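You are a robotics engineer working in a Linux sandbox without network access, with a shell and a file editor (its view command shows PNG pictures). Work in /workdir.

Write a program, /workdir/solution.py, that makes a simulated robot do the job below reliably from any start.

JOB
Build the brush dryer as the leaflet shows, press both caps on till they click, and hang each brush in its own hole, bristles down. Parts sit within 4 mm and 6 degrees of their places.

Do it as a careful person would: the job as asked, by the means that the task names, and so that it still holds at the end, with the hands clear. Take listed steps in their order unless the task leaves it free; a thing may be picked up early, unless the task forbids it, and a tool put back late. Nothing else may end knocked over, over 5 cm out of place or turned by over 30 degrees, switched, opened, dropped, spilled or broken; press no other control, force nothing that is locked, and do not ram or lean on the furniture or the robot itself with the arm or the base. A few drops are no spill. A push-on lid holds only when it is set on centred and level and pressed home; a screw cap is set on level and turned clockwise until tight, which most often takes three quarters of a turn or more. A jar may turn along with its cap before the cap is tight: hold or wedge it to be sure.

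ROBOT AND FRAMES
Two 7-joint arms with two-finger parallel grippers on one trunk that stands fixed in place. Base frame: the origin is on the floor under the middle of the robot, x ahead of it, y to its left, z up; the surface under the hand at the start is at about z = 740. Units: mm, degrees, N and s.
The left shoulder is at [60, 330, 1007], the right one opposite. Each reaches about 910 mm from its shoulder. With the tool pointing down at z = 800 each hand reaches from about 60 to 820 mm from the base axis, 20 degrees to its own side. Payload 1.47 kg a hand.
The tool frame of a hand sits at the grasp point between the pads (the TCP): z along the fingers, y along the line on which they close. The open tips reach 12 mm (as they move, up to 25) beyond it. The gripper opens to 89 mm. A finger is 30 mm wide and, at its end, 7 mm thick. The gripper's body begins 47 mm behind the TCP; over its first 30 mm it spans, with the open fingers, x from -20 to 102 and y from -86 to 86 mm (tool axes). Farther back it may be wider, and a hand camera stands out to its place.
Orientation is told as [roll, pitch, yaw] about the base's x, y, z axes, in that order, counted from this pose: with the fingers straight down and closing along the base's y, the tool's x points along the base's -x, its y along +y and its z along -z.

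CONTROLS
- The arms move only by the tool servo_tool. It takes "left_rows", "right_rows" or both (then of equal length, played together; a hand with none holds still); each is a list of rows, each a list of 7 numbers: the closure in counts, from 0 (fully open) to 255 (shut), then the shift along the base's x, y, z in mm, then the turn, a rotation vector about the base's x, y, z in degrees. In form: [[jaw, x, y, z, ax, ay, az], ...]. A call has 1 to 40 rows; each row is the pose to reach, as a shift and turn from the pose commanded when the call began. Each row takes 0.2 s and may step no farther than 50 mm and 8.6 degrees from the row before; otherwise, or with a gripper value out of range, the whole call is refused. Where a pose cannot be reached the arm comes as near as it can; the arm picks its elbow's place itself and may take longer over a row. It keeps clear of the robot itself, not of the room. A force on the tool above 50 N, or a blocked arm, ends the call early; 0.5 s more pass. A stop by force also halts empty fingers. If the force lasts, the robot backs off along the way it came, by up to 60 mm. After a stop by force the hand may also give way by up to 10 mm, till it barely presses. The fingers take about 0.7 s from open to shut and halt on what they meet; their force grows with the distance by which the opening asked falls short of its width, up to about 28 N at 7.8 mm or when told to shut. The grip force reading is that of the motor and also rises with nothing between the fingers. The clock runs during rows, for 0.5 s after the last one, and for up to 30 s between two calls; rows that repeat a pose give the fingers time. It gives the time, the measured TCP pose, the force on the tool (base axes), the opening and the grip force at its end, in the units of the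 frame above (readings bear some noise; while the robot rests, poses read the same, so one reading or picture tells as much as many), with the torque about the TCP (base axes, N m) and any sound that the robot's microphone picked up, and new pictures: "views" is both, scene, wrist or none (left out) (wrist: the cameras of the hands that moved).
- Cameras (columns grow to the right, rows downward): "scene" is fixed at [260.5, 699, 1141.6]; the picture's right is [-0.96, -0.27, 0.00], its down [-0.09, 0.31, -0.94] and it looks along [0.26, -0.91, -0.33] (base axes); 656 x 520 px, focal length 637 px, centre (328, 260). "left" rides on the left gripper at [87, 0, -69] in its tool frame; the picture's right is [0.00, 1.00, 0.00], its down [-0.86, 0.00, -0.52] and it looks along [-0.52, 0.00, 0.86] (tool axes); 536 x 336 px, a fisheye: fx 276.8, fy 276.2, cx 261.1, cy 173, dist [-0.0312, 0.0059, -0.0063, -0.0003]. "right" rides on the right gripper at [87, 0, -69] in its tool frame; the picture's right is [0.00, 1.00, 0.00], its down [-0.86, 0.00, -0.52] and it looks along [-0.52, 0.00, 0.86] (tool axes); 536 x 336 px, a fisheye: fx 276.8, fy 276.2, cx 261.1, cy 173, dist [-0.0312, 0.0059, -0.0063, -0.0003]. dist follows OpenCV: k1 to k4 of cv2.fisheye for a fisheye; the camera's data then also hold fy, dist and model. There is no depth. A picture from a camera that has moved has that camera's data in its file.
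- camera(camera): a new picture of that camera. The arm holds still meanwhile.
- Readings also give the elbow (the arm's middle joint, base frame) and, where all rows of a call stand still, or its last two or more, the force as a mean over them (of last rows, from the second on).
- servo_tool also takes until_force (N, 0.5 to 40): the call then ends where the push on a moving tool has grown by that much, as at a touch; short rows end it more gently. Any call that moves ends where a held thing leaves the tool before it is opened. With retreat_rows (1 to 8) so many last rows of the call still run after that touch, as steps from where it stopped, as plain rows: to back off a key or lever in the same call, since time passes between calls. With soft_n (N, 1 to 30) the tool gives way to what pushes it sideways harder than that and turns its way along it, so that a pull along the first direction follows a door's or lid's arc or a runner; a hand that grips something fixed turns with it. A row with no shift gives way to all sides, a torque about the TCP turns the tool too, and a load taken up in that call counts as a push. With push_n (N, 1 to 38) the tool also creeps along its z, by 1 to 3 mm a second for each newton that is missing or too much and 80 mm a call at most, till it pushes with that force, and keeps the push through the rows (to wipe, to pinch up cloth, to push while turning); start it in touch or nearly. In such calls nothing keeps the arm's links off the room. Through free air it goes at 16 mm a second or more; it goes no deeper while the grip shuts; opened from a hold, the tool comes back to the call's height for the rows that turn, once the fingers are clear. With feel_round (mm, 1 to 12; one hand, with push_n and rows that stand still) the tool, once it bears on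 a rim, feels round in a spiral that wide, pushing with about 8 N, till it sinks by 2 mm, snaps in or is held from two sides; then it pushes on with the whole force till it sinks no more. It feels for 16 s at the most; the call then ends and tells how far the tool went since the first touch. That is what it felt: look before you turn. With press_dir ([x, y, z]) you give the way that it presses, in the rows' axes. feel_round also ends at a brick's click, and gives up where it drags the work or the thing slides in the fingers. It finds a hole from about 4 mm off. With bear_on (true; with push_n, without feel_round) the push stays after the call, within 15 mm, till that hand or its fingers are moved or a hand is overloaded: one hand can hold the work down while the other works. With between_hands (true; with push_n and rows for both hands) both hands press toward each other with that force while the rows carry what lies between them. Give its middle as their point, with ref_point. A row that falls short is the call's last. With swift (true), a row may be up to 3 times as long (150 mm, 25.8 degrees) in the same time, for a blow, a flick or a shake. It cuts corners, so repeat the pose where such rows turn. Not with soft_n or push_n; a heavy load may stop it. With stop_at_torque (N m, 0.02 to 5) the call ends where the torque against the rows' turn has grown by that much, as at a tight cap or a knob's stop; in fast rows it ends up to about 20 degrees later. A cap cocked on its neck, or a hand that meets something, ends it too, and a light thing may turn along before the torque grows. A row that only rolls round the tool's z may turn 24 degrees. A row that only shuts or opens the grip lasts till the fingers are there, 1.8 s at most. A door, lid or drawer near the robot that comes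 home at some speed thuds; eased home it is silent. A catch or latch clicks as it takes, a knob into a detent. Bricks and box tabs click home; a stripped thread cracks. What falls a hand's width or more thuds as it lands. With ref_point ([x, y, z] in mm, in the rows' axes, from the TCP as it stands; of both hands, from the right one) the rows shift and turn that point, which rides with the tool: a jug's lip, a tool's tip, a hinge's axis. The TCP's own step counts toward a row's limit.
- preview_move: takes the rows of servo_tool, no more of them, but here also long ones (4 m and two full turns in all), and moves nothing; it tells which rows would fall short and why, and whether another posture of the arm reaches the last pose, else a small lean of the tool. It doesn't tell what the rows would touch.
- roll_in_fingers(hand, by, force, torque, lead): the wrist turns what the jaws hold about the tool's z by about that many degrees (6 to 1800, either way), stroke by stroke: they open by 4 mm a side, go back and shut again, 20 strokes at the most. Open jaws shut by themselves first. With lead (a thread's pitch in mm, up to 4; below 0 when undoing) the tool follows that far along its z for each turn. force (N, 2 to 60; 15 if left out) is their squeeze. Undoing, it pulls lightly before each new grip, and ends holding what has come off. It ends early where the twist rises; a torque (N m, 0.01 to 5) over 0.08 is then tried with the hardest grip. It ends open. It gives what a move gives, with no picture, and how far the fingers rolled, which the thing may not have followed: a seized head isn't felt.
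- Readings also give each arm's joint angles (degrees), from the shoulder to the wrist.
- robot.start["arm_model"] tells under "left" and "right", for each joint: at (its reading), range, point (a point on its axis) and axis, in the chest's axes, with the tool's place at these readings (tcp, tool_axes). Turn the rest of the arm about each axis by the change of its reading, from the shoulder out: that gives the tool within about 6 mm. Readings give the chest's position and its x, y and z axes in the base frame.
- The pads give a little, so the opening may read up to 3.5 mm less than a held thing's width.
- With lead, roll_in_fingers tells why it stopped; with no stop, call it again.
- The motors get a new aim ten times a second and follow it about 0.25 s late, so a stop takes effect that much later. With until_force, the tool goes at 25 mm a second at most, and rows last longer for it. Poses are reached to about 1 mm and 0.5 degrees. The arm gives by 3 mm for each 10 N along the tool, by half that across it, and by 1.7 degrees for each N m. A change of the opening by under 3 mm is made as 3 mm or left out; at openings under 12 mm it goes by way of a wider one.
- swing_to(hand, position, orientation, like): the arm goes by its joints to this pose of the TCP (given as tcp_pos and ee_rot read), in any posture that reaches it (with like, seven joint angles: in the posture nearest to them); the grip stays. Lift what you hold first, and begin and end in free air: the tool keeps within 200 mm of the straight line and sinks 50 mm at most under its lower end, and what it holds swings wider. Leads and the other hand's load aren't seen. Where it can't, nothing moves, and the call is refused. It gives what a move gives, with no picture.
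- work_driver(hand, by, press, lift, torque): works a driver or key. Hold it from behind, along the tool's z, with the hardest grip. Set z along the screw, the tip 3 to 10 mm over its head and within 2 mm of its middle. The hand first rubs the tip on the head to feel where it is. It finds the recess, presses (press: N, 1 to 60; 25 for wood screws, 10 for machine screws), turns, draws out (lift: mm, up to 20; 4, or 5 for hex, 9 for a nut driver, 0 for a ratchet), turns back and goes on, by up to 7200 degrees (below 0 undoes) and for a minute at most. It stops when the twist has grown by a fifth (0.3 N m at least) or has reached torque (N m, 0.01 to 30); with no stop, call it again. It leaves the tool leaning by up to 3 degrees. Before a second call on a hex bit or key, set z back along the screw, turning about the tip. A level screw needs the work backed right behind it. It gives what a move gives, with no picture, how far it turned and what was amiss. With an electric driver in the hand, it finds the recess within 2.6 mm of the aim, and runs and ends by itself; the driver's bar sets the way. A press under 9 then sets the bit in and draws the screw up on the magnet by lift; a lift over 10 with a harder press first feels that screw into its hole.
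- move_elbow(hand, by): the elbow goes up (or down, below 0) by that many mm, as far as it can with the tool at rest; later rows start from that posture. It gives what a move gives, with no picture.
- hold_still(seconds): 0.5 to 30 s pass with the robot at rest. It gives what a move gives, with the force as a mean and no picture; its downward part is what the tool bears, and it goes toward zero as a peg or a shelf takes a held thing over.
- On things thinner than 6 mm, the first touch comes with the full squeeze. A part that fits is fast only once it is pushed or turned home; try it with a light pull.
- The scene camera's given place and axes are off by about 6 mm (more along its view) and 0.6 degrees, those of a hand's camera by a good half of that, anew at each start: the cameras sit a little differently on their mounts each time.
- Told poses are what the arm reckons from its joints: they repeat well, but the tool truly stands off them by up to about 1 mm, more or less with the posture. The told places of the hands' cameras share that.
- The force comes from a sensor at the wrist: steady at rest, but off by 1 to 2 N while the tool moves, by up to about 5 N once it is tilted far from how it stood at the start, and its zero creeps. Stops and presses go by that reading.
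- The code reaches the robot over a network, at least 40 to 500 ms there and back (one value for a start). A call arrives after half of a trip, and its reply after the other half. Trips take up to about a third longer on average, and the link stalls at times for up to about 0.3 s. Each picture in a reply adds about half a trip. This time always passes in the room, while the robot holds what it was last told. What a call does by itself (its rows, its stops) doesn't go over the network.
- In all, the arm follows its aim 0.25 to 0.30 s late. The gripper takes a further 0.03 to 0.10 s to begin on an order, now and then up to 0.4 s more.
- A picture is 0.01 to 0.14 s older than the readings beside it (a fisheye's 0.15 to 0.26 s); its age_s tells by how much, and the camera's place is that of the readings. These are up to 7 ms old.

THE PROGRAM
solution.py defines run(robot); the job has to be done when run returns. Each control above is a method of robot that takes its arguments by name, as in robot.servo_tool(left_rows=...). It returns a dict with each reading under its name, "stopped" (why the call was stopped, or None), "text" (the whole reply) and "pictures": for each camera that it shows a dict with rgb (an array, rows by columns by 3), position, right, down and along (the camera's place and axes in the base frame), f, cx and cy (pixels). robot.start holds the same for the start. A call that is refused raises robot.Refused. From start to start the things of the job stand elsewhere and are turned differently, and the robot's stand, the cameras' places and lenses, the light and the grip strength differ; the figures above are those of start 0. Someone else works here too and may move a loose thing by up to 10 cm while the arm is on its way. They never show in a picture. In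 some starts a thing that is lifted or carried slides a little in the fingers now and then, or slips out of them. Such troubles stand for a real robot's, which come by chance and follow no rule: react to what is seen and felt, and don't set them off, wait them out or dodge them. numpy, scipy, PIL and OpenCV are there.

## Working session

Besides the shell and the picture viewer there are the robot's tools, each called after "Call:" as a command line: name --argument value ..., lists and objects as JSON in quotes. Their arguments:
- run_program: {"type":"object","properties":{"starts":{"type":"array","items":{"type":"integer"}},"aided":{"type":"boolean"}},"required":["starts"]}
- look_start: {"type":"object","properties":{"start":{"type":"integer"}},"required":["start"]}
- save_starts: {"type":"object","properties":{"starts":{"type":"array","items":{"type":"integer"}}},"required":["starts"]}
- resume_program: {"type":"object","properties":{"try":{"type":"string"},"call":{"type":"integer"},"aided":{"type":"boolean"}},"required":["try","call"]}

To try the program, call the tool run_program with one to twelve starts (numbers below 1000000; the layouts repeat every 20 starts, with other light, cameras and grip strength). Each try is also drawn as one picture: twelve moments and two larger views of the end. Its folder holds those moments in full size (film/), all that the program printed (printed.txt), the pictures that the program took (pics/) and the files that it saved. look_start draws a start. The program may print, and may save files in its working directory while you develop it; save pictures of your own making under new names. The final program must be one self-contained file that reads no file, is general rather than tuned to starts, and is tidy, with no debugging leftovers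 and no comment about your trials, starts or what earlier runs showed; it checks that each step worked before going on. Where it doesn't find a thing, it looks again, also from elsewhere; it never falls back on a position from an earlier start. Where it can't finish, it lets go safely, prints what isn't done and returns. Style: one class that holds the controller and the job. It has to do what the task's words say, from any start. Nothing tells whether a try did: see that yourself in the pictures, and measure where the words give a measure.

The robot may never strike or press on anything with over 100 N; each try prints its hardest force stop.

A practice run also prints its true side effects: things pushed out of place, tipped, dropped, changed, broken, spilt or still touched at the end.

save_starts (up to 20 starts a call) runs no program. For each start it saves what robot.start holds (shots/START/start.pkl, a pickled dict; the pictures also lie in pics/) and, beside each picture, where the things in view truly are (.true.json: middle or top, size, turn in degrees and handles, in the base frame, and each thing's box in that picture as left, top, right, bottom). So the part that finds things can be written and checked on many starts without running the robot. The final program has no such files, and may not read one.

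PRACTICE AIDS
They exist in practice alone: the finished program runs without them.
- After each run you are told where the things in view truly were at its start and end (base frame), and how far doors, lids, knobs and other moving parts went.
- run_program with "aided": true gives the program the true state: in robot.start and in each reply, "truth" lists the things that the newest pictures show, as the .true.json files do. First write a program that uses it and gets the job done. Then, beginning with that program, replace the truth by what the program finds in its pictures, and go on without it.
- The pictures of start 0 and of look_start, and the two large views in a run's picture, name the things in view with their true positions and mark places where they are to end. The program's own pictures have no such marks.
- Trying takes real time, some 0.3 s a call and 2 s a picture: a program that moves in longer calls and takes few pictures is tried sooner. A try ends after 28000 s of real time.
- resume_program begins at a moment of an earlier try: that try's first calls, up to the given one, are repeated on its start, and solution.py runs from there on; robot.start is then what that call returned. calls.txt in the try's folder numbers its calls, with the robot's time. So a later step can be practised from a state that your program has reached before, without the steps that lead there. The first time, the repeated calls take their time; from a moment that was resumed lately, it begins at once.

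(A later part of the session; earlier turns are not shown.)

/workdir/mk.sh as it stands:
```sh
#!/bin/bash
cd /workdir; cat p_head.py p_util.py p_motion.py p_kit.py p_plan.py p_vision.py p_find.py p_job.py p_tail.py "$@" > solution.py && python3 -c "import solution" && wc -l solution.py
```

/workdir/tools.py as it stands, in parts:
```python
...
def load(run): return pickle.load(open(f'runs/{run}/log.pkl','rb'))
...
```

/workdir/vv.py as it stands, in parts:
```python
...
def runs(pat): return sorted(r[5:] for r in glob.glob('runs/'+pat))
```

View /workdir/runs/035_start205/film.png

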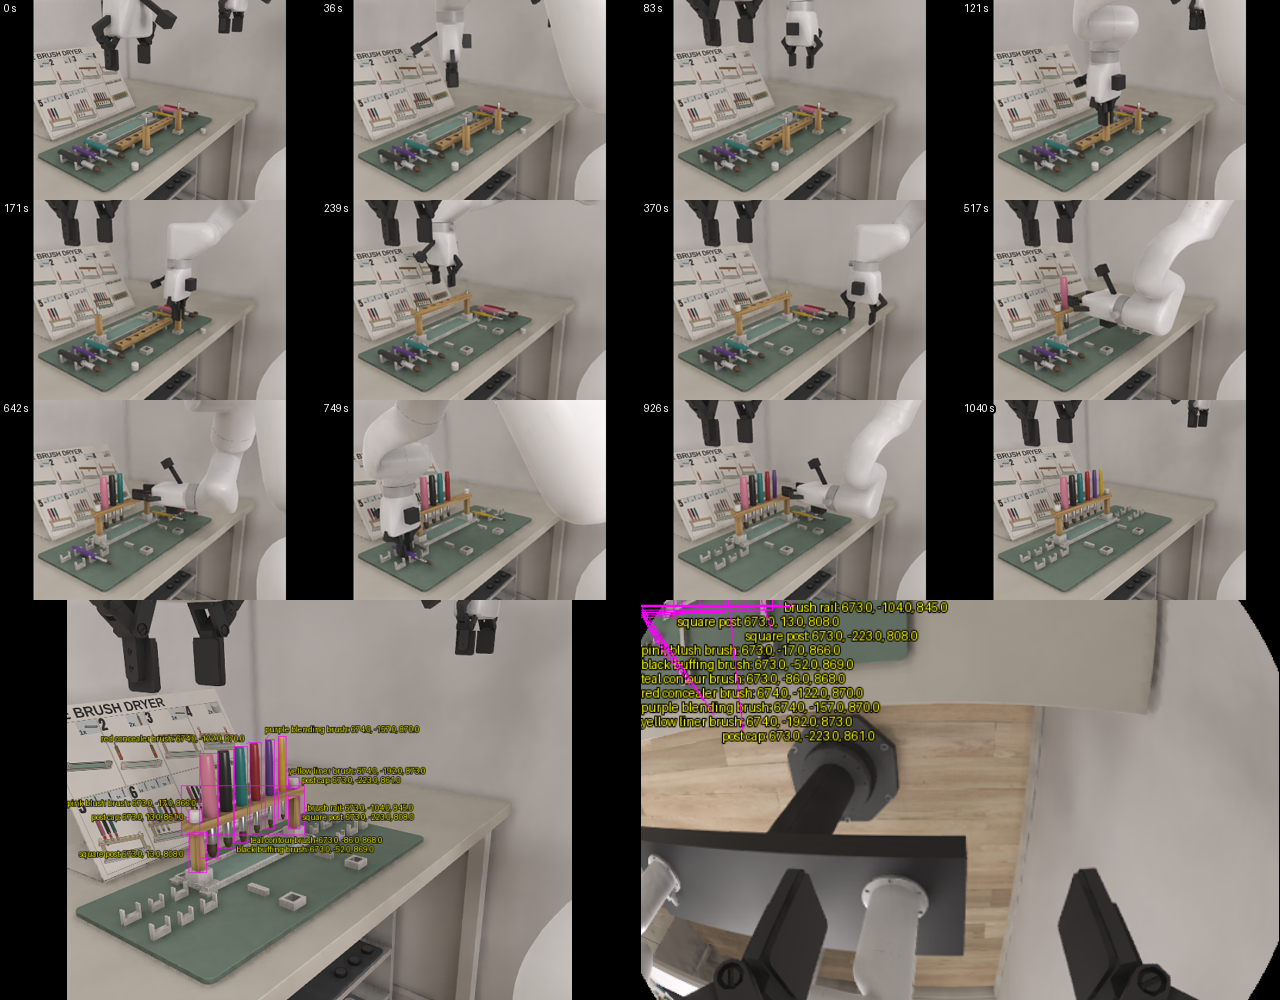

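Call:
run_program --starts '[210,211,212,213,214,215,216,217,218,219]'

```text
start 210: the program ran to its end; ended at 727 s after 574 calls; force stops 0; side effects: none; picture: runs/036_start210/film.png
truly, at the start (base frame, mm): brush rail middle [530.0, -5.0, 765.0], turned -90.0 degrees; square post middle [464.0, 80.0, 802.0], turned -90.0 degrees; square post middle [464.0, -90.0, 802.0], turned -90.0 degrees; pink blush brush middle [550.0, -212.0, 769.0], turned -90.0 degrees; black buffing brush middle [553.0, 246.0, 768.0], turned -90.0 degrees; teal contour brush middle [552.0, 162.0, 767.0], turned -90.0 degrees; red concealer brush middle [555.0, -254.0, 766.0], turned -90.0 degrees; purple blending brush middle [554.0, 204.0, 765.0], turned -90.0 degrees; yellow liner brush middle [558.0, -170.0, 764.0], turned -90.0 degrees; post cap middle [403.0, 135.0, 749.0], turned 27.0 degrees; post cap middle [409.0, 91.0, 749.0], turned -96.0 degrees; green work board middle [568.0, -5.0, 756.0], turned -90.0 degrees; dryer foot middle [623.0, -5.0, 761.0], turned -90.0 degrees
truly, at the end (base frame, mm): brush rail middle [623.0, -4.0, 845.0], turned -90.0 degrees; square post middle [623.0, 114.0, 808.0], turned -90.0 degrees; square post middle [623.0, -122.0, 808.0], turned -90.0 degrees; pink blush brush middle [623.0, 83.0, 866.0], turned -99.0 degrees; black buffing brush middle [623.0, 48.0, 869.0], turned -90.0 degrees; teal contour brush middle [623.0, 13.0, 868.0], turned -70.0 degrees; red concealer brush middle [623.0, -21.0, 870.0], turned -96.0 degrees; purple blending brush middle [623.0, -56.0, 870.0], turned -97.0 degrees; yellow liner brush middle [623.0, -91.0, 874.0], turned -127.0 degrees; post cap middle [623.0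, 114.0, 861.0], turned 29.0 degrees; post cap middle [623.0, -122.0, 861.0], turned -96.0 degrees
The dryer is built and all brushes hang in it.

start 211: the program ran to its end; ended at 686 s after 565 calls; force stops 0; side effects: none; picture: runs/036_start211/film.png
truly, at the start (base frame, mm): brush rail middle [430.0, -55.0, 765.0], turned -90.0 degrees; square post middle [364.0, 30.0, 802.0], turned -90.0 degrees; square post middle [364.0, -140.0, 802.0], turned -90.0 degrees; pink blush brush middle [450.0, -262.0, 769.0], turned -90.0 degrees; black buffing brush middle [453.0, 196.0, 768.0], turned -90.0 degrees; teal contour brush middle [452.0, 112.0, 767.0], turned -90.0 degrees; red concealer brush middle [455.0, -304.0, 766.0], turned -90.0 degrees; purple blending brush middle [454.0, 154.0, 765.0], turned -90.0 degrees; yellow liner brush middle [458.0, -220.0, 764.0], turned -90.0 degrees; post cap middle [455.0, 260.0, 749.0], turned 76.0 degrees; post cap middle [300.0, -48.0, 749.0], turned -136.0 degrees; dryer foot middle [523.0, -55.0, 761.0], turned -90.0 degrees; green work board middle [468.0, -55.0, 756.0], turned -90.0 degrees; dryer leaflet middle [755.0, -20.0, 873.0], turned -86.0 degrees
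truly, at the end (base frame, mm): brush rail middle [524.0, -54.0, 845.0], turned -90.0 degrees; square post middle [524.0, 63.0, 808.0], turned -90.0 degrees; square post middle [523.0, -173.0, 808.0], turned -90.0 degrees; pink blush brush middle [524.0, 34.0, 866.0], turned -98.0 degrees; black buffing brush middle [523.0, -2.0, 869.0], turned -88.0 degrees; teal contour brush middle [523.0, -37.0, 868.0], turned -70.0 degrees; red concealer brush middle [524.0, -71.0, 870.0], turned -96.0 degrees; purple blending brush middle [523.0, -107.0, 870.0], turned -96.0 degrees; yellow liner brush middle [523.0, -141.0, 873.0], turned -122.0 degrees; post cap middle [524.0, 63.0, 861.0], turned 79.0 degrees; post cap middle [523.0, -173.0, 861.0], turned -138.0 degrees
The dryer is built and all brushes hang in it.

start 212: the program ran to its end; ended at 700 s after 552 calls; force stops 0; side effects: none; picture: runs/036_start212/film.png
truly, at the start (base frame, mm): brush rail middle [480.0, -55.0, 765.0], turned -90.0 degrees; square post middle [414.0, 30.0, 802.0], turned -90.0 degrees; square post middle [414.0, -140.0, 802.0], turned -90.0 degrees; pink blush brush middle [500.0, -262.0, 769.0], turned -90.0 degrees; black buffing brush middle [503.0, 196.0, 768.0], turned -90.0 degrees; teal contour brush middle [502.0, 112.0, 767.0], turned -90.0 degrees; red concealer brush middle [505.0, -304.0, 766.0], turned -90.0 degrees; purple blending brush middle [504.0, 154.0, 765.0], turned -90.0 degrees; yellow liner brush middle [508.0, -220.0, 764.0], turned -90.0 degrees; post cap middle [486.0, 303.0, 749.0], turned 89.0 degrees; post cap middle [419.0, -26.0, 756.0], turned 66.0 degrees; green work board middle [518.0, -55.0, 756.0], turned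 -90.0 degrees; dryer foot middle [573.0, -55.0, 761.0], turned -90.0 degrees; dryer leaflet middle [806.0, -37.0, 873.0], turned -84.0 degrees
truly, at the end (base frame, mm): brush rail middle [572.0, -55.0, 845.0], turned -90.0 degrees; square post middle [573.0, 63.0, 808.0], turned -90.0 degrees; square post middle [573.0, -173.0, 808.0], turned -90.0 degrees; pink blush brush middle [572.0, 33.0, 866.0], turned -90.0 degrees; black buffing brush middle [572.0, -3.0, 869.0], turned -87.0 degrees; teal contour brush middle [572.0, -37.0, 868.0], turned -66.0 degrees; red concealer brush middle [573.0, -73.0, 870.0], turned -101.0 degrees; purple blending brush middle [572.0, -108.0, 870.0], turned -94.0 degrees; yellow liner brush middle [573.0, -142.0, 873.0], turned -128.0 degrees; post cap middle [573.0, 63.0, 861.0], turned 108.0 degrees; post cap middle [573.0, -173.0, 861.0], turned 67.0 degrees
The dryer is built and all brushes hang in it.

start 213: the program ran to its end; ended at 807 s after 569 calls; force stops 0; side effects: none; picture: runs/036_start213/film.png
truly, at the start (base frame, mm): brush rail middle [480.0, 95.0, 765.0], turned -90.0 degrees; square post middle [414.0, 180.0, 802.0], turned -90.0 degrees; square post middle [414.0, 10.0, 802.0], turned -90.0 degrees; pink blush brush middle [500.0, -112.0, 769.0], turned -90.0 degrees; black buffing brush middle [503.0, 346.0, 768.0], turned -90.0 degrees; teal contour brush middle [502.0, 262.0, 767.0], turned -90.0 degrees; red concealer brush middle [505.0, -154.0, 766.0], turned -90.0 degrees; purple blending brush middle [504.0, 304.0, 765.0], turned -90.0 degrees; yellow liner brush middle [508.0, -70.0, 764.0], turned -90.0 degrees; post cap middle [351.0, 169.0,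 749.0], turned 117.0 degrees; post cap middle [348.0, 62.0, 749.0], turned 92.0 degrees; green work board middle [518.0, 95.0, 756.0], turned -90.0 degrees; dryer foot middle [573.0, 95.0, 761.0], turned -90.0 degrees; dryer leaflet middle [809.0, 121.0, 873.0], turned -99.0 degrees
truly, at the end (base frame, mm): brush rail middle [573.0, 95.0, 845.0], turned -90.0 degrees; square post middle [573.0, 214.0, 808.0], turned -90.0 degrees; square post middle [572.0, -22.0, 808.0], turned -90.0 degrees; pink blush brush middle [573.0, 182.0, 866.0], turned -70.0 degrees; black buffing brush middle [573.0, 148.0, 869.0], turned -104.0 degrees; teal contour brush middle [572.0, 113.0, 868.0], turned -69.0 degrees; red concealer brush middle [573.0, 77.0, 870.0], turned -97.0 degrees; purple blending brush middle [572.0, 43.0, 870.0], turned -97.0 degrees; yellow liner brush middle [573.0, 7.0, 873.0], turned -127.0 degrees; post cap middle [573.0, 214.0, 861.0], turned 116.0 degrees; post cap middle [572.0, -22.0, 861.0], turned 88.0 degrees
The dryer is built and all brushes hang in it.

start 214: the program ran to its end; ended at 904 s after 567 calls; force stops 0; side effects: none; picture: runs/036_start214/film.png
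truly, at the start (base frame, mm): brush rail middle [430.0, -55.0, 765.0], turned -90.0 degrees; square post middle [364.0, 30.0, 802.0], turned -90.0 degrees; square post middle [364.0, -140.0, 802.0], turned -90.0 degrees; pink blush brush middle [450.0, -262.0, 769.0], turned -90.0 degrees; black buffing brush middle [453.0, 196.0, 768.0], turned -90.0 degrees; teal contour brush middle [452.0, 112.0, 767.0], turned -90.0 degrees; red concealer brush middle [455.0, -304.0, 766.0], turned -90.0 degrees; purple blending brush middle [454.0, 154.0, 765.0], turned -90.0 degrees; yellow liner brush middle [458.0, -220.0, 764.0], turned -90.0 degrees; post cap middle [284.0, -78.0, 749.0], turned 50.0 degrees; post cap middle [363.0, -179.0, 756.0], turned 78.0 degrees; dryer foot middle [523.0, -55.0, 761.0], turned -90.0 degrees; green work board middle [468.0, -55.0, 756.0], turned -90.0 degrees; dryer leaflet middle [762.0, -31.0, 873.0], turned -99.0 degrees
truly, at the end (base frame, mm): brush rail middle [523.0, -54.0, 845.0], turned -90.0 degrees; square post middle [523.0, 63.0, 808.0], turned -90.0 degrees; square post middle [523.0, -173.0, 808.0], turned -90.0 degrees; pink blush brush middle [523.0, 33.0, 866.0], turned -100.0 degrees; black buffing brush middle [523.0, -2.0, 869.0], turned -87.0 degrees; teal contour brush middle [522.0, -36.0, 868.0], turned -60.0 degrees; red concealer brush middle [523.0, -71.0, 870.0], turned -106.0 degrees; purple blending brush middle [523.0, -108.0, 870.0], turned -97.0 degrees; yellow liner brush middle [523.0, -142.0, 873.0], turned -126.0 degrees; post cap middle [523.0, 63.0, 861.0], turned 52.0 degrees; post cap middle [523.0, -173.0, 861.0], turned 78.0 degrees
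The dryer is built and all brushes hang in it.

start 215: the program ran to its end; ended at 922 s after 571 calls; force stops 0; side effects: none; picture: runs/036_start215/film.png
truly, at the start (base frame, mm): brush rail middle [430.0, -5.0, 765.0], turned -90.0 degrees; square post middle [364.0, 80.0, 802.0], turned -90.0 degrees; square post middle [364.0, -90.0, 802.0], turned -90.0 degrees; pink blush brush middle [450.0, -212.0, 769.0], turned -90.0 degrees; black buffing brush middle [453.0, 246.0, 768.0], turned -90.0 degrees; teal contour brush middle [452.0, 162.0, 767.0], turned -90.0 degrees; red concealer brush middle [455.0, -254.0, 766.0], turned -90.0 degrees; purple blending brush middle [454.0, 204.0, 765.0], turned -90.0 degrees; yellow liner brush middle [458.0, -170.0, 764.0], turned -90.0 degrees; post cap middle [380.0, -130.0, 756.0], turned -102.0 degrees; post cap middle [393.0, -356.0, 749.0], turned 37.0 degrees; green work board middle [468.0, -5.0, 756.0], turned -90.0 degrees; dryer foot middle [523.0, -5.0, 761.0], turned -90.0 degrees
truly, at the end (base frame, mm): brush rail middle [523.0, -4.0, 845.0], turned -90.0 degrees; square post middle [523.0, 113.0, 808.0], turned -89.0 degrees; square post middle [523.0, -123.0, 808.0], turned -90.0 degrees; pink blush brush middle [522.0, 83.0, 866.0], turned -98.0 degrees; black buffing brush middle [522.0, 48.0, 869.0], turned -91.0 degrees; teal contour brush middle [523.0, 13.0, 868.0], turned -70.0 degrees; red concealer brush middle [522.0, -22.0, 870.0], turned -96.0 degrees; purple blending brush middle [522.0, -57.0, 870.0], turned -96.0 degrees; yellow liner brush middle [522.0, -92.0, 873.0], turned -127.0 degrees; post cap middle [523.0, 113.0, 861.0], turned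 -103.0 degrees; post cap middle [523.0, -123.0, 861.0], turned 38.0 degrees
The dryer is built and all brushes hang in it.

start 216: the program ran to its end; ended at 874 s after 579 calls; force stops 0; side effects: none; picture: runs/036_start216/film.png
truly, at the start (base frame, mm): brush rail middle [480.0, 45.0, 765.0], turned -90.0 degrees; square post middle [414.0, 130.0, 802.0], turned -90.0 degrees; square post middle [414.0, -40.0, 802.0], turned -90.0 degrees; pink blush brush middle [500.0, -162.0, 769.0], turned -90.0 degrees; black buffing brush middle [503.0, 296.0, 768.0], turned -90.0 degrees; teal contour brush middle [502.0, 212.0, 767.0], turned -90.0 degrees; red concealer brush middle [505.0, -204.0, 766.0], turned -90.0 degrees; purple blending brush middle [504.0, 254.0, 765.0], turned -90.0 degrees; yellow liner brush middle [508.0, -120.0, 764.0], turned -90.0 degrees; post cap middle [388.0, -128.0, 756.0], turned 133.0 degrees; post cap middle [494.0, -300.0, 749.0], turned -117.0 degrees; green work board middle [518.0, 45.0, 756.0], turned -90.0 degrees; dryer foot middle [573.0, 45.0, 761.0], turned -90.0 degrees; dryer leaflet middle [819.0, 31.0, 873.0], turned -81.0 degrees
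truly, at the end (base frame, mm): brush rail middle [573.0, 45.0, 845.0], turned -90.0 degrees; square post middle [573.0, 163.0, 808.0], turned -90.0 degrees; square post middle [573.0, -73.0, 808.0], turned -89.0 degrees; pink blush brush middle [573.0, 133.0, 866.0], turned -98.0 degrees; black buffing brush middle [574.0, 97.0, 869.0], turned -86.0 degrees; teal contour brush middle [573.0, 63.0, 868.0], turned -67.0 degrees; red concealer brush middle [573.0, 28.0, 870.0], turned -96.0 degrees; purple blending brush middle [573.0, -8.0, 870.0], turned -96.0 degrees; yellow liner brush middle [573.0, -42.0, 873.0], turned -121.0 degrees; post cap middle [573.0, 163.0, 861.0], turned 136.0 degrees; post cap middle [573.0, -73.0, 861.0], turned -116.0 degrees
The dryer is built and all brushes hang in it.

start 217: the program ran to its end; ended at 782 s after 569 calls; force stops 0; side effects: none; picture: runs/036_start217/film.png
truly, at the start (base frame, mm): brush rail middle [430.0, -5.0, 765.0], turned -90.0 degrees; square post middle [364.0, 80.0, 802.0], turned -90.0 degrees; square post middle [364.0, -90.0, 802.0], turned -90.0 degrees; pink blush brush middle [450.0, -212.0, 769.0], turned -90.0 degrees; black buffing brush middle [453.0, 246.0, 768.0], turned -90.0 degrees; teal contour brush middle [452.0, 162.0, 767.0], turned -90.0 degrees; red concealer brush middle [455.0, -254.0, 766.0], turned -90.0 degrees; purple blending brush middle [454.0, 204.0, 765.0], turned -90.0 degrees; yellow liner brush middle [458.0, -170.0, 764.0], turned -90.0 degrees; post cap middle [299.0, -90.0, 749.0], turned 111.0 degrees; post cap middle [382.0, 115.0, 756.0], turned -86.0 degrees; green work board middle [468.0, -5.0, 756.0], turned -90.0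 degrees; dryer foot middle [523.0, -5.0, 761.0], turned -90.0 degrees; dryer leaflet middle [759.0, 16.0, 873.0], turned -96.0 degrees
truly, at the end (base frame, mm): brush rail middle [523.0, -5.0, 845.0], turned -90.0 degrees; square post middle [523.0, 113.0, 808.0], turned -90.0 degrees; square post middle [523.0, -123.0, 808.0], turned -90.0 degrees; pink blush brush middle [523.0, 83.0, 866.0], turned -98.0 degrees; black buffing brush middle [523.0, 48.0, 869.0], turned -85.0 degrees; teal contour brush middle [523.0, 13.0, 868.0], turned -68.0 degrees; red concealer brush middle [524.0, -23.0, 870.0], turned -96.0 degrees; purple blending brush middle [523.0, -57.0, 870.0], turned -96.0 degrees; yellow liner brush middle [524.0, -93.0, 873.0], turned -121.0 degrees; post cap middle [523.0, -123.0, 861.0], turned 112.0 degrees; post cap middle [523.0, 113.0, 861.0], turned -128.0 degrees
The dryer is built and all brushes hang in it.

start 218: the program ran to its end; ended at 1042 s after 629 calls; force stops 0; side effects: none; picture: runs/036_start218/film.png
truly, at the start (base frame, mm): brush rail middle [430.0, -5.0, 765.0], turned -90.0 degrees; square post middle [364.0, 80.0, 802.0], turned -90.0 degrees; square post middle [364.0, -90.0, 802.0], turned -90.0 degrees; pink blush brush middle [450.0, -212.0, 769.0], turned -90.0 degrees; black buffing brush middle [453.0, 246.0, 768.0], turned -90.0 degrees; teal contour brush middle [452.0, 162.0, 767.0], turned -90.0 degrees; red concealer brush middle [455.0, -254.0, 766.0], turned -90.0 degrees; purple blending brush middle [454.0, 204.0, 765.0], turned -90.0 degrees; yellow liner brush middle [458.0, -170.0, 764.0], turned -90.0 degrees; post cap middle [335.0, 213.0, 756.0],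 turned 120.0 degrees; post cap middle [313.0, -207.0, 749.0], turned -90.0 degrees; green work board middle [468.0, -5.0, 756.0], turned -90.0 degrees; dryer foot middle [523.0, -5.0, 761.0], turned -90.0 degrees; dryer leaflet middle [741.0, 26.0, 873.0], turned -85.0 degrees
truly, at the end (base frame, mm): brush rail middle [523.0, -4.0, 845.0], turned -90.0 degrees; square post middle [523.0, 114.0, 808.0], turned -90.0 degrees; square post middle [523.0, -122.0, 808.0], turned -90.0 degrees; pink blush brush middle [522.0, 84.0, 866.0], turned -98.0 degrees; black buffing brush middle [523.0, 48.0, 869.0], turned -89.0 degrees; teal contour brush middle [523.0, 13.0, 868.0], turned -67.0 degrees; red concealer brush middle [524.0, -22.0, 870.0], turned -95.0 degrees; purple blending brush middle [523.0, -57.0, 870.0], turned -95.0 degrees; yellow liner brush middle [523.0, -92.0, 873.0], turned -127.0 degrees; post cap middle [523.0, 114.0, 861.0], turned 121.0 degrees; post cap middle [523.0, -122.0, 861.0], turned 77.0 degrees
The dryer is built and all brushes hang in it.

start 219: the program ran to its end; ended at 889 s after 720 calls; force stops 0; side effects: none; picture: runs/036_start219/film.png
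truly, at the start (base frame, mm): brush rail middle [530.0, 45.0, 765.0], turned -90.0 degrees; square post middle [464.0, 130.0, 802.0], turned -90.0 degrees; square post middle [464.0, -40.0, 802.0], turned -90.0 degrees; pink blush brush middle [550.0, -162.0, 769.0], turned -90.0 degrees; black buffing brush middle [553.0, 296.0, 768.0], turned -90.0 degrees; teal contour brush middle [552.0, 212.0, 767.0], turned -90.0 degrees; red concealer brush middle [555.0, -204.0, 766.0], turned -90.0 degrees; purple blending brush middle [554.0, 254.0, 765.0], turned -90.0 degrees; yellow liner brush middle [558.0, -120.0, 764.0], turned -90.0 degrees; post cap middle [409.0, 109.0, 749.0], turned -171.0 degrees; post cap middle [514.0, -274.0, 749.0], turned 2.0 degrees; green work board middle [568.0, 45.0, 756.0], turned -90.0 degrees; dryer foot middle [623.0, 45.0, 761.0], turned -90.0 degrees; dryer leaflet middle [841.0, 55.0, 873.0], turned -89.0 degrees
truly, at the end (base frame, mm): brush rail middle [623.0, 46.0, 845.0], turned -90.0 degrees; square post middle [622.0, 164.0, 808.0], turned -90.0 degrees; square post middle [623.0, -72.0, 808.0], turned -90.0 degrees; pink blush brush middle [622.0, 134.0, 866.0], turned -101.0 degrees; black buffing brush middle [623.0, 99.0, 869.0], turned -87.0 degrees; teal contour brush middle [622.0, 63.0, 868.0], turned -68.0 degrees; red concealer brush middle [623.0, 29.0, 870.0], turned -96.0 degrees; purple blending brush middle [623.0, -6.0, 870.0], turned -96.0 degrees; yellow liner brush middle [623.0, -41.0, 873.0], turned -121.0 degrees; post cap middle [622.0, 164.0, 861.0], turned -56.0 degrees; post cap middle [623.0, -72.0, 861.0], turned -1.0 degrees
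left cap: the left hand did not arrive (stopped (left hand): the held thing left the tool; the commanded pose is now the measured one)
The dryer is built and all brushes hang in it.
```

```bash
cd /workdir; cmp solution.py final_035.py && grep -n -i -E "open\(|pickle|truth|debug|trial|start [0-9]|run [0-9]|import " solution.py; grep -c "^class " solution.py; cat > z12.py <<'E'
from vv import *
# true tilt and offset of every part in the last inspection pictures of the aided runs
worst={}
for run in runs('03[23]_*'):
    L=load(run); E=[e for e in L if e['tag']=='inspect'][-2:]
    for e in E:
        for t in e['truth'] or []:
            if t['centre'][2]>800 and 'leaflet' not in t['name']: worst[t['name']]=max(worst.get(t['name'],0),t['tilt'])
print(worst)
E
python3 z12.py; ls runs/036_start219/film | tail -4; sed -n '/def take/,/def lower/p' solution.py
```

```text
11:from contextlib import suppress
12:from itertools import product
13:from types import SimpleNamespace
15:import cv2
16:import numpy as np
17:from scipy import ndimage
18:from scipy.spatial.transform import Rotation
1
{'brush rail': 0, 'square post': 0, 'post cap': 0, 'pink blush brush': 0, 'black buffing brush': 0, 'teal contour brush': 0, 'red concealer brush': 0, 'purple blending brush': 0, 'yellow liner brush': 0}
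08_585s.png
09_685s.png
10_801s.png
11_889s.png
    def take(self, grasp):
        """Has a last look at a part, grips it and lifts it."""
        hand, part = grasp.hand, grasp.part
        self.go(hand, backed(compose(part.pose, grasp.grip)), LOOKING_GAP)
        pose, sure = self.match(part, [self.look(hand)], part.pose, AT_REST)
        if sure < 0.3:
            raise RuntimeError("it is not where it was")
        part.pose = grasp.place = pose
        tool, lift = compose(pose, grasp.grip), 15 + (part.entry if self.sits(part) else 25)
        part.misses.append(tool[0])
        self.move(hand, *backed(tool, 50), gap=grasp.width + grasp.play, hold=1)
        if self.move(hand, *tool, step=5, until_force=6):
            if norm(self.pose(hand)[0] - tool[0]) > 2:
                raise RuntimeError("the fingers met something")
            self.move(hand, *backed(self.goal[hand], 1.5))
            grasp.grip = compose(invert(pose), self.goal[hand])
        self.move(hand, gap=0, hold=3)
        if not self.holds(grasp):
            raise RuntimeError("the fingers missed it")
        self.held, part.pose, part.misses = grasp, None, []
        self.shift(hand, UP * lift, step=15)

    def lower(self, target, by):
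```

View /workdir/runs/036_start219/film.png

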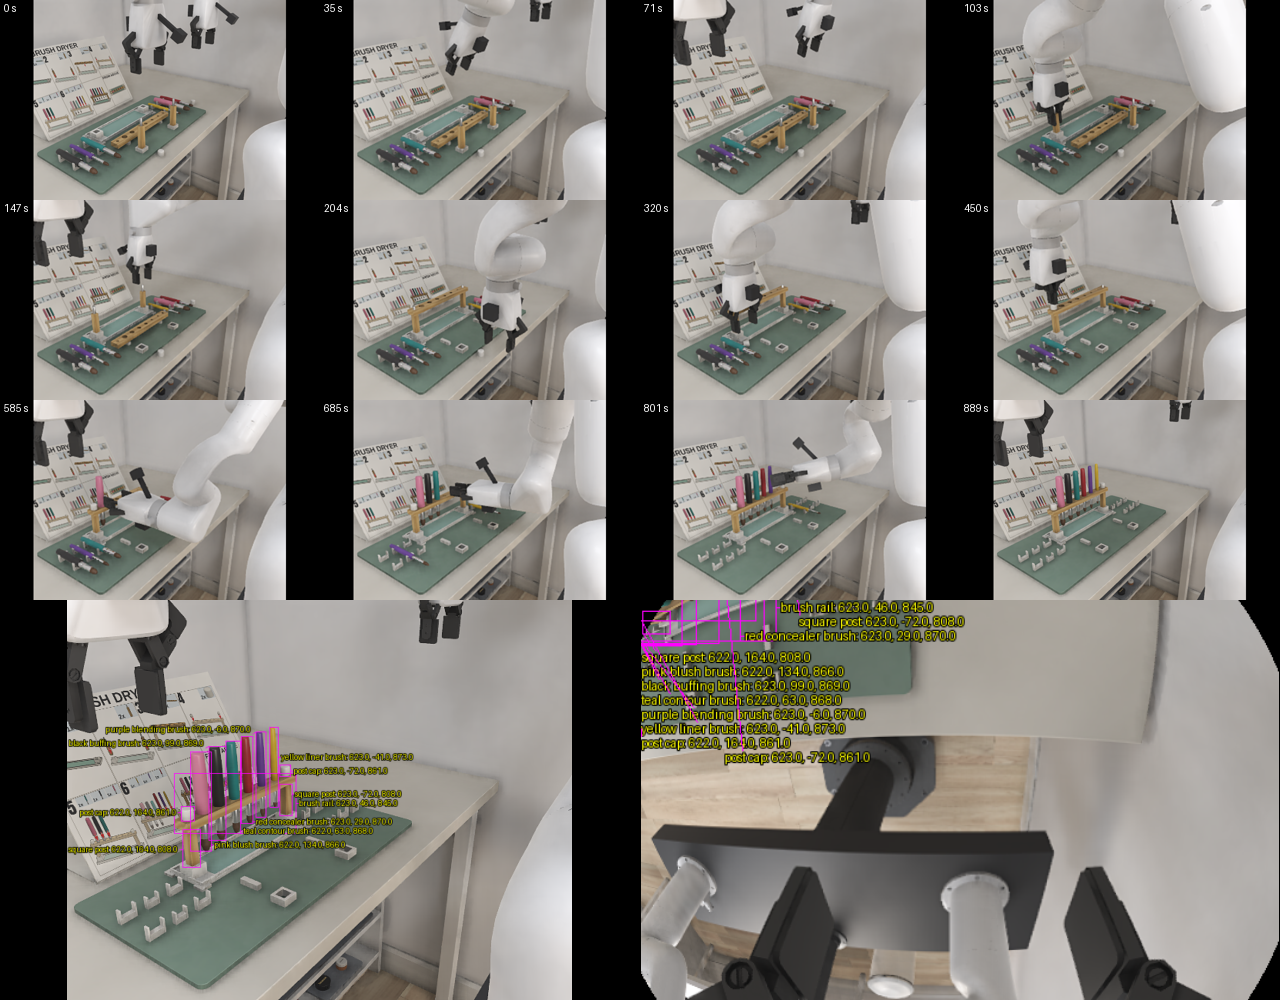

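```bash
cd /workdir && (cat x3.py; echo "SEED=3; LIMIT=1; CHANCE=dict(brush=.45); NOBRUSH=False") > xa.py; ./mk.sh dev.py xa.py
```

```text
1257 solution.py
```

Call:
run_program --starts '[220,222,225,227,231,234,236,239]' --aided true

```text
start 220: the program ran to its end; ended at 1530 s after 1106 calls; force stops 0; side effects: none; picture: runs/037_start220/film.png
truly, at the start (base frame, mm): brush rail middle [480.0, -55.0, 765.0], turned -90.0 degrees; square post middle [414.0, 30.0, 802.0], turned -90.0 degrees; square post middle [414.0, -140.0, 802.0], turned -90.0 degrees; pink blush brush middle [500.0, -262.0, 769.0], turned -90.0 degrees; black buffing brush middle [503.0, 196.0, 768.0], turned -90.0 degrees; teal contour brush middle [502.0, 112.0, 767.0], turned -90.0 degrees; red concealer brush middle [505.0, -304.0, 766.0], turned -90.0 degrees; purple blending brush middle [504.0, 154.0, 765.0], turned -90.0 degrees; yellow liner brush middle [508.0, -220.0, 764.0], turned -90.0 degrees; post cap middle [395.0, 151.0, 756.0], turned 178.0 degrees; post cap middle [421.0, -187.0, 756.0], turned -95.0 degrees; green work board middle [518.0, -55.0, 756.0], turned -90.0 degrees; dryer foot middle [573.0, -55.0, 761.0], turned -90.0 degrees; dryer leaflet middle [823.0, -38.0, 873.0], turned -93.0 degrees
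truly, at the end (base frame, mm): brush rail middle [573.0, -54.0, 845.0], turned -90.0 degrees; square post middle [572.0, 63.0, 808.0], turned -90.0 degrees; square post middle [572.0, -173.0, 808.0], turned -90.0 degrees; pink blush brush middle [572.0, 33.0, 866.0], turned -134.0 degrees; black buffing brush middle [573.0, -2.0, 869.0], turned -148.0 degrees; teal contour brush middle [573.0, -36.0, 868.0], turned -80.0 degrees; red concealer brush middle [573.0, -72.0, 870.0], turned -22.0 degrees; purple blending brush middle [573.0, -107.0, 870.0], turned -146.0 degrees; yellow liner brush middle [573.0, -142.0, 874.0], turned 116.0 degrees; post cap middle [572.0, 63.0, 861.0], turned 179.0 degrees; post cap middle [572.0, -173.0, 861.0], turned -72.0 degrees
black brush: DROP from [-33. 251.  99.]
  lies [(array([-11., 251.,  20.]), -90.0, 90)] found
teal brush: DROP from [-46. 105. 231.]
RATTLE survey teal brush 17
  lies [(array([  6., 178.,  21.]), -174.0, 83)] found
teal brush: the fingers met something
red brush: DROP from [ -43. -170.  123.]
  lies [(array([ -14., -184.,    8.]), -90.0, 90)] found
LAY DOWN red brush
red brush: no hand can take it as it lies
LAY DOWN red brush
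yellow brush: DROP from [ -46. -144.  158.]
  lies [(array([ -29., -187.,    6.]), -89.0, 90)] found
LAY DOWN yellow brush
RATTLE confirm yellow brush 31
The dryer is built and all brushes hang in it.
t 1530.4 calls 1106 pecks {'red brush': 2, 'yellow brush': 2}

start 222: the program ran to its end; ended at 1014 s after 806 calls; force stops 0; side effects: none; picture: runs/037_start222/film.png
truly, at the start (base frame, mm): brush rail middle [530.0, 45.0, 765.0], turned -90.0 degrees; square post middle [464.0, 130.0, 802.0], turned -90.0 degrees; square post middle [464.0, -40.0, 802.0], turned -90.0 degrees; pink blush brush middle [550.0, -162.0, 769.0], turned -90.0 degrees; black buffing brush middle [553.0, 296.0, 768.0], turned -90.0 degrees; teal contour brush middle [552.0, 212.0, 767.0], turned -90.0 degrees; red concealer brush middle [555.0, -204.0, 766.0], turned -90.0 degrees; purple blending brush middle [554.0, 254.0, 765.0], turned -90.0 degrees; yellow liner brush middle [558.0, -120.0, 764.0], turned -90.0 degrees; post cap middle [404.0, -124.0, 749.0], turned -84.0 degrees; post cap middle [409.0, 243.0, 749.0], turned 92.0 degrees; green work board middle [568.0, 45.0, 756.0], turned -90.0 degrees; dryer foot middle [623.0, 45.0, 761.0], turned -90.0 degrees
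truly, at the end (base frame, mm): brush rail middle [623.0, 44.0, 845.0], turned -90.0 degrees; square post middle [624.0, 162.0, 808.0], turned -90.0 degrees; square post middle [623.0, -74.0, 808.0], turned -90.0 degrees; pink blush brush middle [623.0, 132.0, 866.0], turned 56.0 degrees; black buffing brush middle [623.0, 97.0, 869.0], turned -46.0 degrees; teal contour brush middle [622.0, 62.0, 868.0], turned -71.0 degrees; red concealer brush middle [623.0, 27.0, 870.0], turned -96.0 degrees; purple blending brush middle [622.0, -8.0, 870.0], turned -96.0 degrees; yellow liner brush middle [622.0, -43.0, 873.0], turned -126.0 degrees; post cap middle [623.0, -74.0, 861.0], turned -84.0 degrees; post cap middle [624.0, 162.0, 861.0], turned -29.0 degrees
pink brush: DROP from [-15.  92. 196.]
  lies [(array([-89., 148.,  11.]), -116.0, 90)] found
black brush: DROP from [-43. 199. 171.]
  lies [(array([-23., 250.,  20.]), -90.0, 91)] found
RATTLE confirm black brush 16
The dryer is built and all brushes hang in it.
t 1013.5 calls 806 pecks {}

start 225: the program ran to its end; ended at 1373 s after 801 calls; force stops 0; side effects: none; picture: runs/037_start225/film.png
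truly, at the start (base frame, mm): brush rail middle [580.0, -105.0, 765.0], turned -90.0 degrees; square post middle [514.0, -20.0, 802.0], turned -90.0 degrees; square post middle [514.0, -190.0, 802.0], turned -90.0 degrees; pink blush brush middle [600.0, -312.0, 769.0], turned -90.0 degrees; black buffing brush middle [603.0, 146.0, 768.0], turned -90.0 degrees; teal contour brush middle [602.0, 62.0, 767.0], turned -90.0 degrees; red concealer brush middle [605.0, -354.0, 766.0], turned -90.0 degrees; purple blending brush middle [604.0, 104.0, 765.0], turned -90.0 degrees; yellow liner brush middle [608.0, -270.0, 764.0], turned -90.0 degrees; post cap middle [453.0, -253.0, 749.0], turned -105.0 degrees; post cap middle [482.0, 66.0, 756.0], turned 40.0 degrees; green work board middle [618.0, -105.0, 756.0], turned -90.0 degrees; dryer foot middle [673.0, -105.0, 761.0], turned -90.0 degrees; dryer leaflet middle [913.0, -115.0, 873.0], turned -88.0 degrees
truly, at the end (base frame, mm): brush rail middle [673.0, -106.0, 845.0], turned -90.0 degrees; square post middle [673.0, 12.0, 808.0], turned -90.0 degrees; square post middle [674.0, -223.0, 808.0], turned -90.0 degrees; pink blush brush middle [674.0, -18.0, 866.0], turned -78.0 degrees; black buffing brush middle [673.0, -53.0, 869.0], turned -19.0 degrees; teal contour brush middle [673.0, -88.0, 868.0], turned 13.0 degrees; red concealer brush middle [673.0, -123.0, 870.0], turned -34.0 degrees; purple blending brush middle [673.0, -158.0, 870.0], turned 84.0 degrees; yellow liner brush middle [674.0, -193.0, 873.0], turned 164.0 degrees; post cap middle [674.0, -223.0, 861.0], turned -105.0 degrees; post cap middle [673.0, 12.0, 861.0], turned 41.0 degrees
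red brush: DROP from [ -39. -151.  128.]
  lies [(array([ -29., -184.,    8.]), -91.0, 90)] found
LAY DOWN red brush
red brush: no hand can take it as it lies
LAY DOWN red brush
red brush: no hand can take it as it lies
LAY DOWN red brush
red brush: no hand can take it as it lies
LAY DOWN yellow brush
RATTLE confirm red brush 65
The dryer is built and all brushes hang in it.
t 1373.1 calls 801 pecks {'yellow brush': 2}

start 227: the program ran to its end; ended at 1204 s after 866 calls; force stops 0; side effects: none; picture: runs/037_start227/film.png
truly, at the start (base frame, mm): brush rail middle [380.0, 95.0, 765.0], turned -90.0 degrees; square post middle [314.0, 180.0, 802.0], turned -90.0 degrees; square post middle [314.0, 10.0, 802.0], turned -90.0 degrees; pink blush brush middle [400.0, -112.0, 769.0], turned -90.0 degrees; black buffing brush middle [403.0, 346.0, 768.0], turned -90.0 degrees; teal contour brush middle [402.0, 262.0, 767.0], turned -90.0 degrees; red concealer brush middle [405.0, -154.0, 766.0], turned -90.0 degrees; purple blending brush middle [404.0, 304.0, 765.0], turned -90.0 degrees; yellow liner brush middle [408.0, -70.0, 764.0], turned -90.0 degrees; post cap middle [262.0, 110.0, 749.0], turned 108.0 degrees; post cap middle [252.0, 43.0, 749.0], turned 129.0 degrees; dryer foot middle [473.0, 95.0, 761.0], turned -90.0 degrees; green work board middle [418.0, 95.0, 756.0], turned -90.0 degrees; dryer leaflet middle [726.0, 48.0, 873.0], turned -94.0 degrees
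truly, at the end (base frame, mm): brush rail middle [475.0, 95.0, 845.0], turned -90.0 degrees; square post middle [475.0, 213.0, 808.0], turned -90.0 degrees; square post middle [474.0, -23.0, 808.0], turned -90.0 degrees; pink blush brush middle [475.0, 183.0, 866.0], turned -48.0 degrees; black buffing brush middle [475.0, 147.0, 869.0], turned -75.0 degrees; teal contour brush middle [475.0, 113.0, 868.0], turned -21.0 degrees; red concealer brush middle [475.0, 78.0, 870.0], turned -96.0 degrees; purple blending brush middle [475.0, 42.0, 870.0], turned 25.0 degrees; yellow liner brush middle [474.0, 8.0, 873.0], turned -127.0 degrees; post cap middle [475.0, 213.0, 861.0], turned 108.0 degrees; post cap middle [474.0, -23.0, 861.0], turned 123.0 degrees
black brush: DROP from [-32. 250. 159.]
  lies [(array([-16., 250.,  20.]), -91.0, 90)] found
teal brush: DROP from [-32. 167. 238.]
  lies [(array([ -1., 183.,  26.]), -110.0, 90)] found
purple brush: DROP from [-42. 143. 235.]
  lies [(array([-20., 185.,  32.]), 51.0, 107)] found
The dryer is built and all brushes hang in it.
t 1203.4 calls 866 pecks {}

start 231: the program ran to its end; ended at 1079 s after 691 calls; force stops 0; side effects: none; picture: runs/037_start231/film.png
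truly, at the start (base frame, mm): brush rail middle [430.0, -55.0, 765.0], turned -90.0 degrees; square post middle [364.0, 30.0, 802.0], turned -90.0 degrees; square post middle [364.0, -140.0, 802.0], turned -90.0 degrees; pink blush brush middle [450.0, -262.0, 769.0], turned -90.0 degrees; black buffing brush middle [453.0, 196.0, 768.0], turned -90.0 degrees; teal contour brush middle [452.0, 112.0, 767.0], turned -90.0 degrees; red concealer brush middle [455.0, -304.0, 766.0], turned -90.0 degrees; purple blending brush middle [454.0, 154.0, 765.0], turned -90.0 degrees; yellow liner brush middle [458.0, -220.0, 764.0], turned -90.0 degrees; post cap middle [455.0, 261.0, 749.0], turned 76.0 degrees; post cap middle [300.0, -48.0, 749.0], turned -136.0 degrees; dryer foot middle [523.0, -55.0, 761.0], turned -90.0 degrees; green work board middle [468.0, -55.0, 756.0], turned -90.0 degrees; dryer leaflet middle [755.0, -19.0, 873.0], turned -86.0 degrees
truly, at the end (base frame, mm): brush rail middle [523.0, -54.0, 845.0], turned -90.0 degrees; square post middle [523.0, 63.0, 808.0], turned -89.0 degrees; square post middle [523.0, -173.0, 808.0], turned -90.0 degrees; pink blush brush middle [522.0, 34.0, 866.0], turned -97.0 degrees; black buffing brush middle [522.0, -1.0, 869.0], turned -88.0 degrees; teal contour brush middle [522.0, -37.0, 868.0], turned -68.0 degrees; red concealer brush middle [522.0, -72.0, 870.0], turned -96.0 degrees; purple blending brush middle [523.0, -107.0, 870.0], turned -96.0 degrees; yellow liner brush middle [523.0, -142.0, 873.0], turned -126.0 degrees; post cap middle [523.0, 63.0, 861.0], turned 76.0 degrees; post cap middle [523.0, -173.0, 861.0], turned -137.0 degrees
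right cap: the fingers met something
The dryer is built and all brushes hang in it.
t 1078.4 calls 691 pecks {}

start 234: the program ran to its end; ended at 1221 s after 868 calls; force stops 0; side effects: none; picture: runs/037_start234/film.png
truly, at the start (base frame, mm): brush rail middle [430.0, -55.0, 765.0], turned -90.0 degrees; square post middle [364.0, 30.0, 802.0], turned -90.0 degrees; square post middle [364.0, -140.0, 802.0], turned -90.0 degrees; pink blush brush middle [450.0, -262.0, 769.0], turned -90.0 degrees; black buffing brush middle [453.0, 196.0, 768.0], turned -90.0 degrees; teal contour brush middle [452.0, 112.0, 767.0], turned -90.0 degrees; red concealer brush middle [455.0, -304.0, 766.0], turned -90.0 degrees; purple blending brush middle [454.0, 154.0, 765.0], turned -90.0 degrees; yellow liner brush middle [458.0, -220.0, 764.0], turned -90.0 degrees; post cap middle [284.0, -78.0, 749.0], turned 50.0 degrees; post cap middle [363.0, -179.0, 756.0], turned 78.0 degrees; green work board middle [468.0, -55.0, 756.0], turned -90.0 degrees; dryer foot middle [523.0, -55.0, 761.0], turned -90.0 degrees
truly, at the end (base frame, mm): brush rail middle [522.0, -55.0, 845.0], turned -90.0 degrees; square post middle [523.0, 63.0, 808.0], turned -89.0 degrees; square post middle [523.0, -173.0, 808.0], turned -90.0 degrees; pink blush brush middle [522.0, 34.0, 866.0], turned -82.0 degrees; black buffing brush middle [522.0, -2.0, 869.0], turned -90.0 degrees; teal contour brush middle [522.0, -37.0, 868.0], turned -69.0 degrees; red concealer brush middle [522.0, -72.0, 870.0], turned 28.0 degrees; purple blending brush middle [522.0, -107.0, 870.0], turned 78.0 degrees; yellow liner brush middle [522.0, -142.0, 873.0],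 turned -126.0 degrees; post cap middle [523.0, 63.0, 861.0], turned 50.0 degrees; post cap middle [523.0, -173.0, 861.0], turned 78.0 degrees
pink brush: DROP from [ -32. -208.  141.]
  lies [(array([ -18., -207.,   21.]), -90.0, 90)] found
red brush: DROP from [ -41. -207.  105.]
  lies [(array([ -14., -184.,   24.]), 84.0, 96)] found
purple brush: DROP from [-16. -59. 188.]
  lies [(array([ -88., -106.,   11.]), -53.0, 94)] found
The dryer is built and all brushes hang in it.
t 1221.3 calls 868 pecks {}

start 236: the program ran to its end; ended at 1751 s after 1292 calls; force stops 0; side effects: none; picture: runs/037_start236/film.png
truly, at the start (base frame, mm): brush rail middle [480.0, 45.0, 765.0], turned -90.0 degrees; square post middle [414.0, 130.0, 802.0], turned -90.0 degrees; square post middle [414.0, -40.0, 802.0], turned -90.0 degrees; pink blush brush middle [500.0, -162.0, 769.0], turned -90.0 degrees; black buffing brush middle [503.0, 296.0, 768.0], turned -90.0 degrees; teal contour brush middle [502.0, 212.0, 767.0], turned -90.0 degrees; red concealer brush middle [505.0, -204.0, 766.0], turned -90.0 degrees; purple blending brush middle [504.0, 254.0, 765.0], turned -90.0 degrees; yellow liner brush middle [508.0, -120.0, 764.0], turned -90.0 degrees; post cap middle [388.0, -128.0, 756.0], turned 133.0 degrees; post cap middle [494.0, -300.0, 749.0], turned -117.0 degrees; green work board middle [518.0, 45.0, 756.0], turned -90.0 degrees; dryer foot middle [573.0, 45.0, 761.0], turned -90.0 degrees; dryer leaflet middle [819.0, 31.0, 873.0], turned -81.0 degrees
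truly, at the end (base frame, mm): brush rail middle [573.0, 47.0, 845.0], turned -90.0 degrees; square post middle [573.0, 164.0, 808.0], turned -90.0 degrees; square post middle [573.0, -72.0, 808.0], turned -90.0 degrees; pink blush brush middle [573.0, 134.0, 866.0], turned 114.0 degrees; black buffing brush middle [573.0, 99.0, 869.0], turned 2.0 degrees; teal contour brush middle [573.0, 64.0, 868.0], turned -12.0 degrees; red concealer brush middle [573.0, 29.0, 870.0], turned -138.0 degrees; purple blending brush middle [494.0, 168.0, 760.0], turned 170.0 degrees; yellow liner brush middle [508.0, -120.0, 764.0], turned -90.0 degrees; post cap middle [517.0, 167.0, 758.0], turned 86.0 degrees; post cap middle [431.0, 46.0, 758.0], turned 90.0 degrees
black brush: DROP from [ 55.  53. 189.]
RATTLE survey black brush 16
  lies [(array([ 55.,  51., 121.]), 121.0, 0)] found
red brush: DROP from [ 56. -19. 185.]
RATTLE survey red brush 16
  lies [(array([ 55., -18., 122.]), -7.0, 0)] found
RATTLE confirm red brush 58
inspection: it is not seen in its seat
purple brush: DROP from [-27.  24. 189.]
  lies [(array([-13., -99.,   9.]), -12.0, 90)] found
left cap: it is no longer in its seat
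right cap: it is no longer in its seat
LAY DOWN left cap
LAY DOWN left cap
LAY DOWN left cap
LAY DOWN left cap
LAY DOWN left cap
LAY DOWN left cap
LAY DOWN left cap
Not done: left cap, right cap, purple brush, yellow brush
t 1750.7 calls 1292 pecks {'left cap': 8}

start 239: the program ran to its end; ended at 1369 s after 1144 calls; force stops 0; side effects: none; picture: runs/037_start239/film.png
truly, at the start (base frame, mm): brush rail middle [530.0, 45.0, 765.0], turned -90.0 degrees; square post middle [464.0, 130.0, 802.0], turned -90.0 degrees; square post middle [464.0, -40.0, 802.0], turned -90.0 degrees; pink blush brush middle [550.0, -162.0, 769.0], turned -90.0 degrees; black buffing brush middle [553.0, 296.0, 768.0], turned -90.0 degrees; teal contour brush middle [552.0, 212.0, 767.0], turned -90.0 degrees; red concealer brush middle [555.0, -204.0, 766.0], turned -90.0 degrees; purple blending brush middle [554.0, 254.0, 765.0], turned -90.0 degrees; yellow liner brush middle [558.0, -120.0, 764.0], turned -90.0 degrees; post cap middle [409.0, 109.0, 749.0], turned -171.0 degrees; post cap middle [514.0, -274.0, 749.0], turned 2.0 degrees; green work board middle [568.0, 45.0, 756.0], turned -90.0 degrees; dryer foot middle [623.0, 45.0, 761.0], turned -90.0 degrees
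truly, at the end (base frame, mm): brush rail middle [623.0, 46.0, 845.0], turned -90.0 degrees; square post middle [624.0, 164.0, 808.0], turned -90.0 degrees; square post middle [622.0, -72.0, 808.0], turned -90.0 degrees; pink blush brush middle [623.0, 134.0, 866.0], turned -101.0 degrees; black buffing brush middle [623.0, 99.0, 869.0], turned -57.0 degrees; teal contour brush middle [624.0, 64.0, 868.0], turned 83.0 degrees; red concealer brush middle [623.0, 29.0, 870.0], turned 57.0 degrees; purple blending brush middle [623.0, -6.0, 870.0], turned -95.0 degrees; yellow liner brush middle [623.0, -41.0, 873.0], turned -121.0 degrees; post cap middle [624.0, 164.0, 861.0], turned -169.0 degrees; post cap middle [622.0, -72.0, 861.0], turned 0.0 degrees
black brush: DROP from [-28. 106. 177.]
  lies [(array([ 64., 147.,  21.]), -78.0, 99)] found
teal brush: DROP from [-41.  79. 198.]
RATTLE survey teal brush 16
  lies [(array([-15., 130.,  17.]), 112.0, 82)] found
red brush: DROP from [ -39. -209.  101.]
  lies [(array([ -20., -205.,   18.]), 90.0, 91)] found
The dryer is built and all brushes hang in it.
t 1369.1 calls 1144 pecks {}
```

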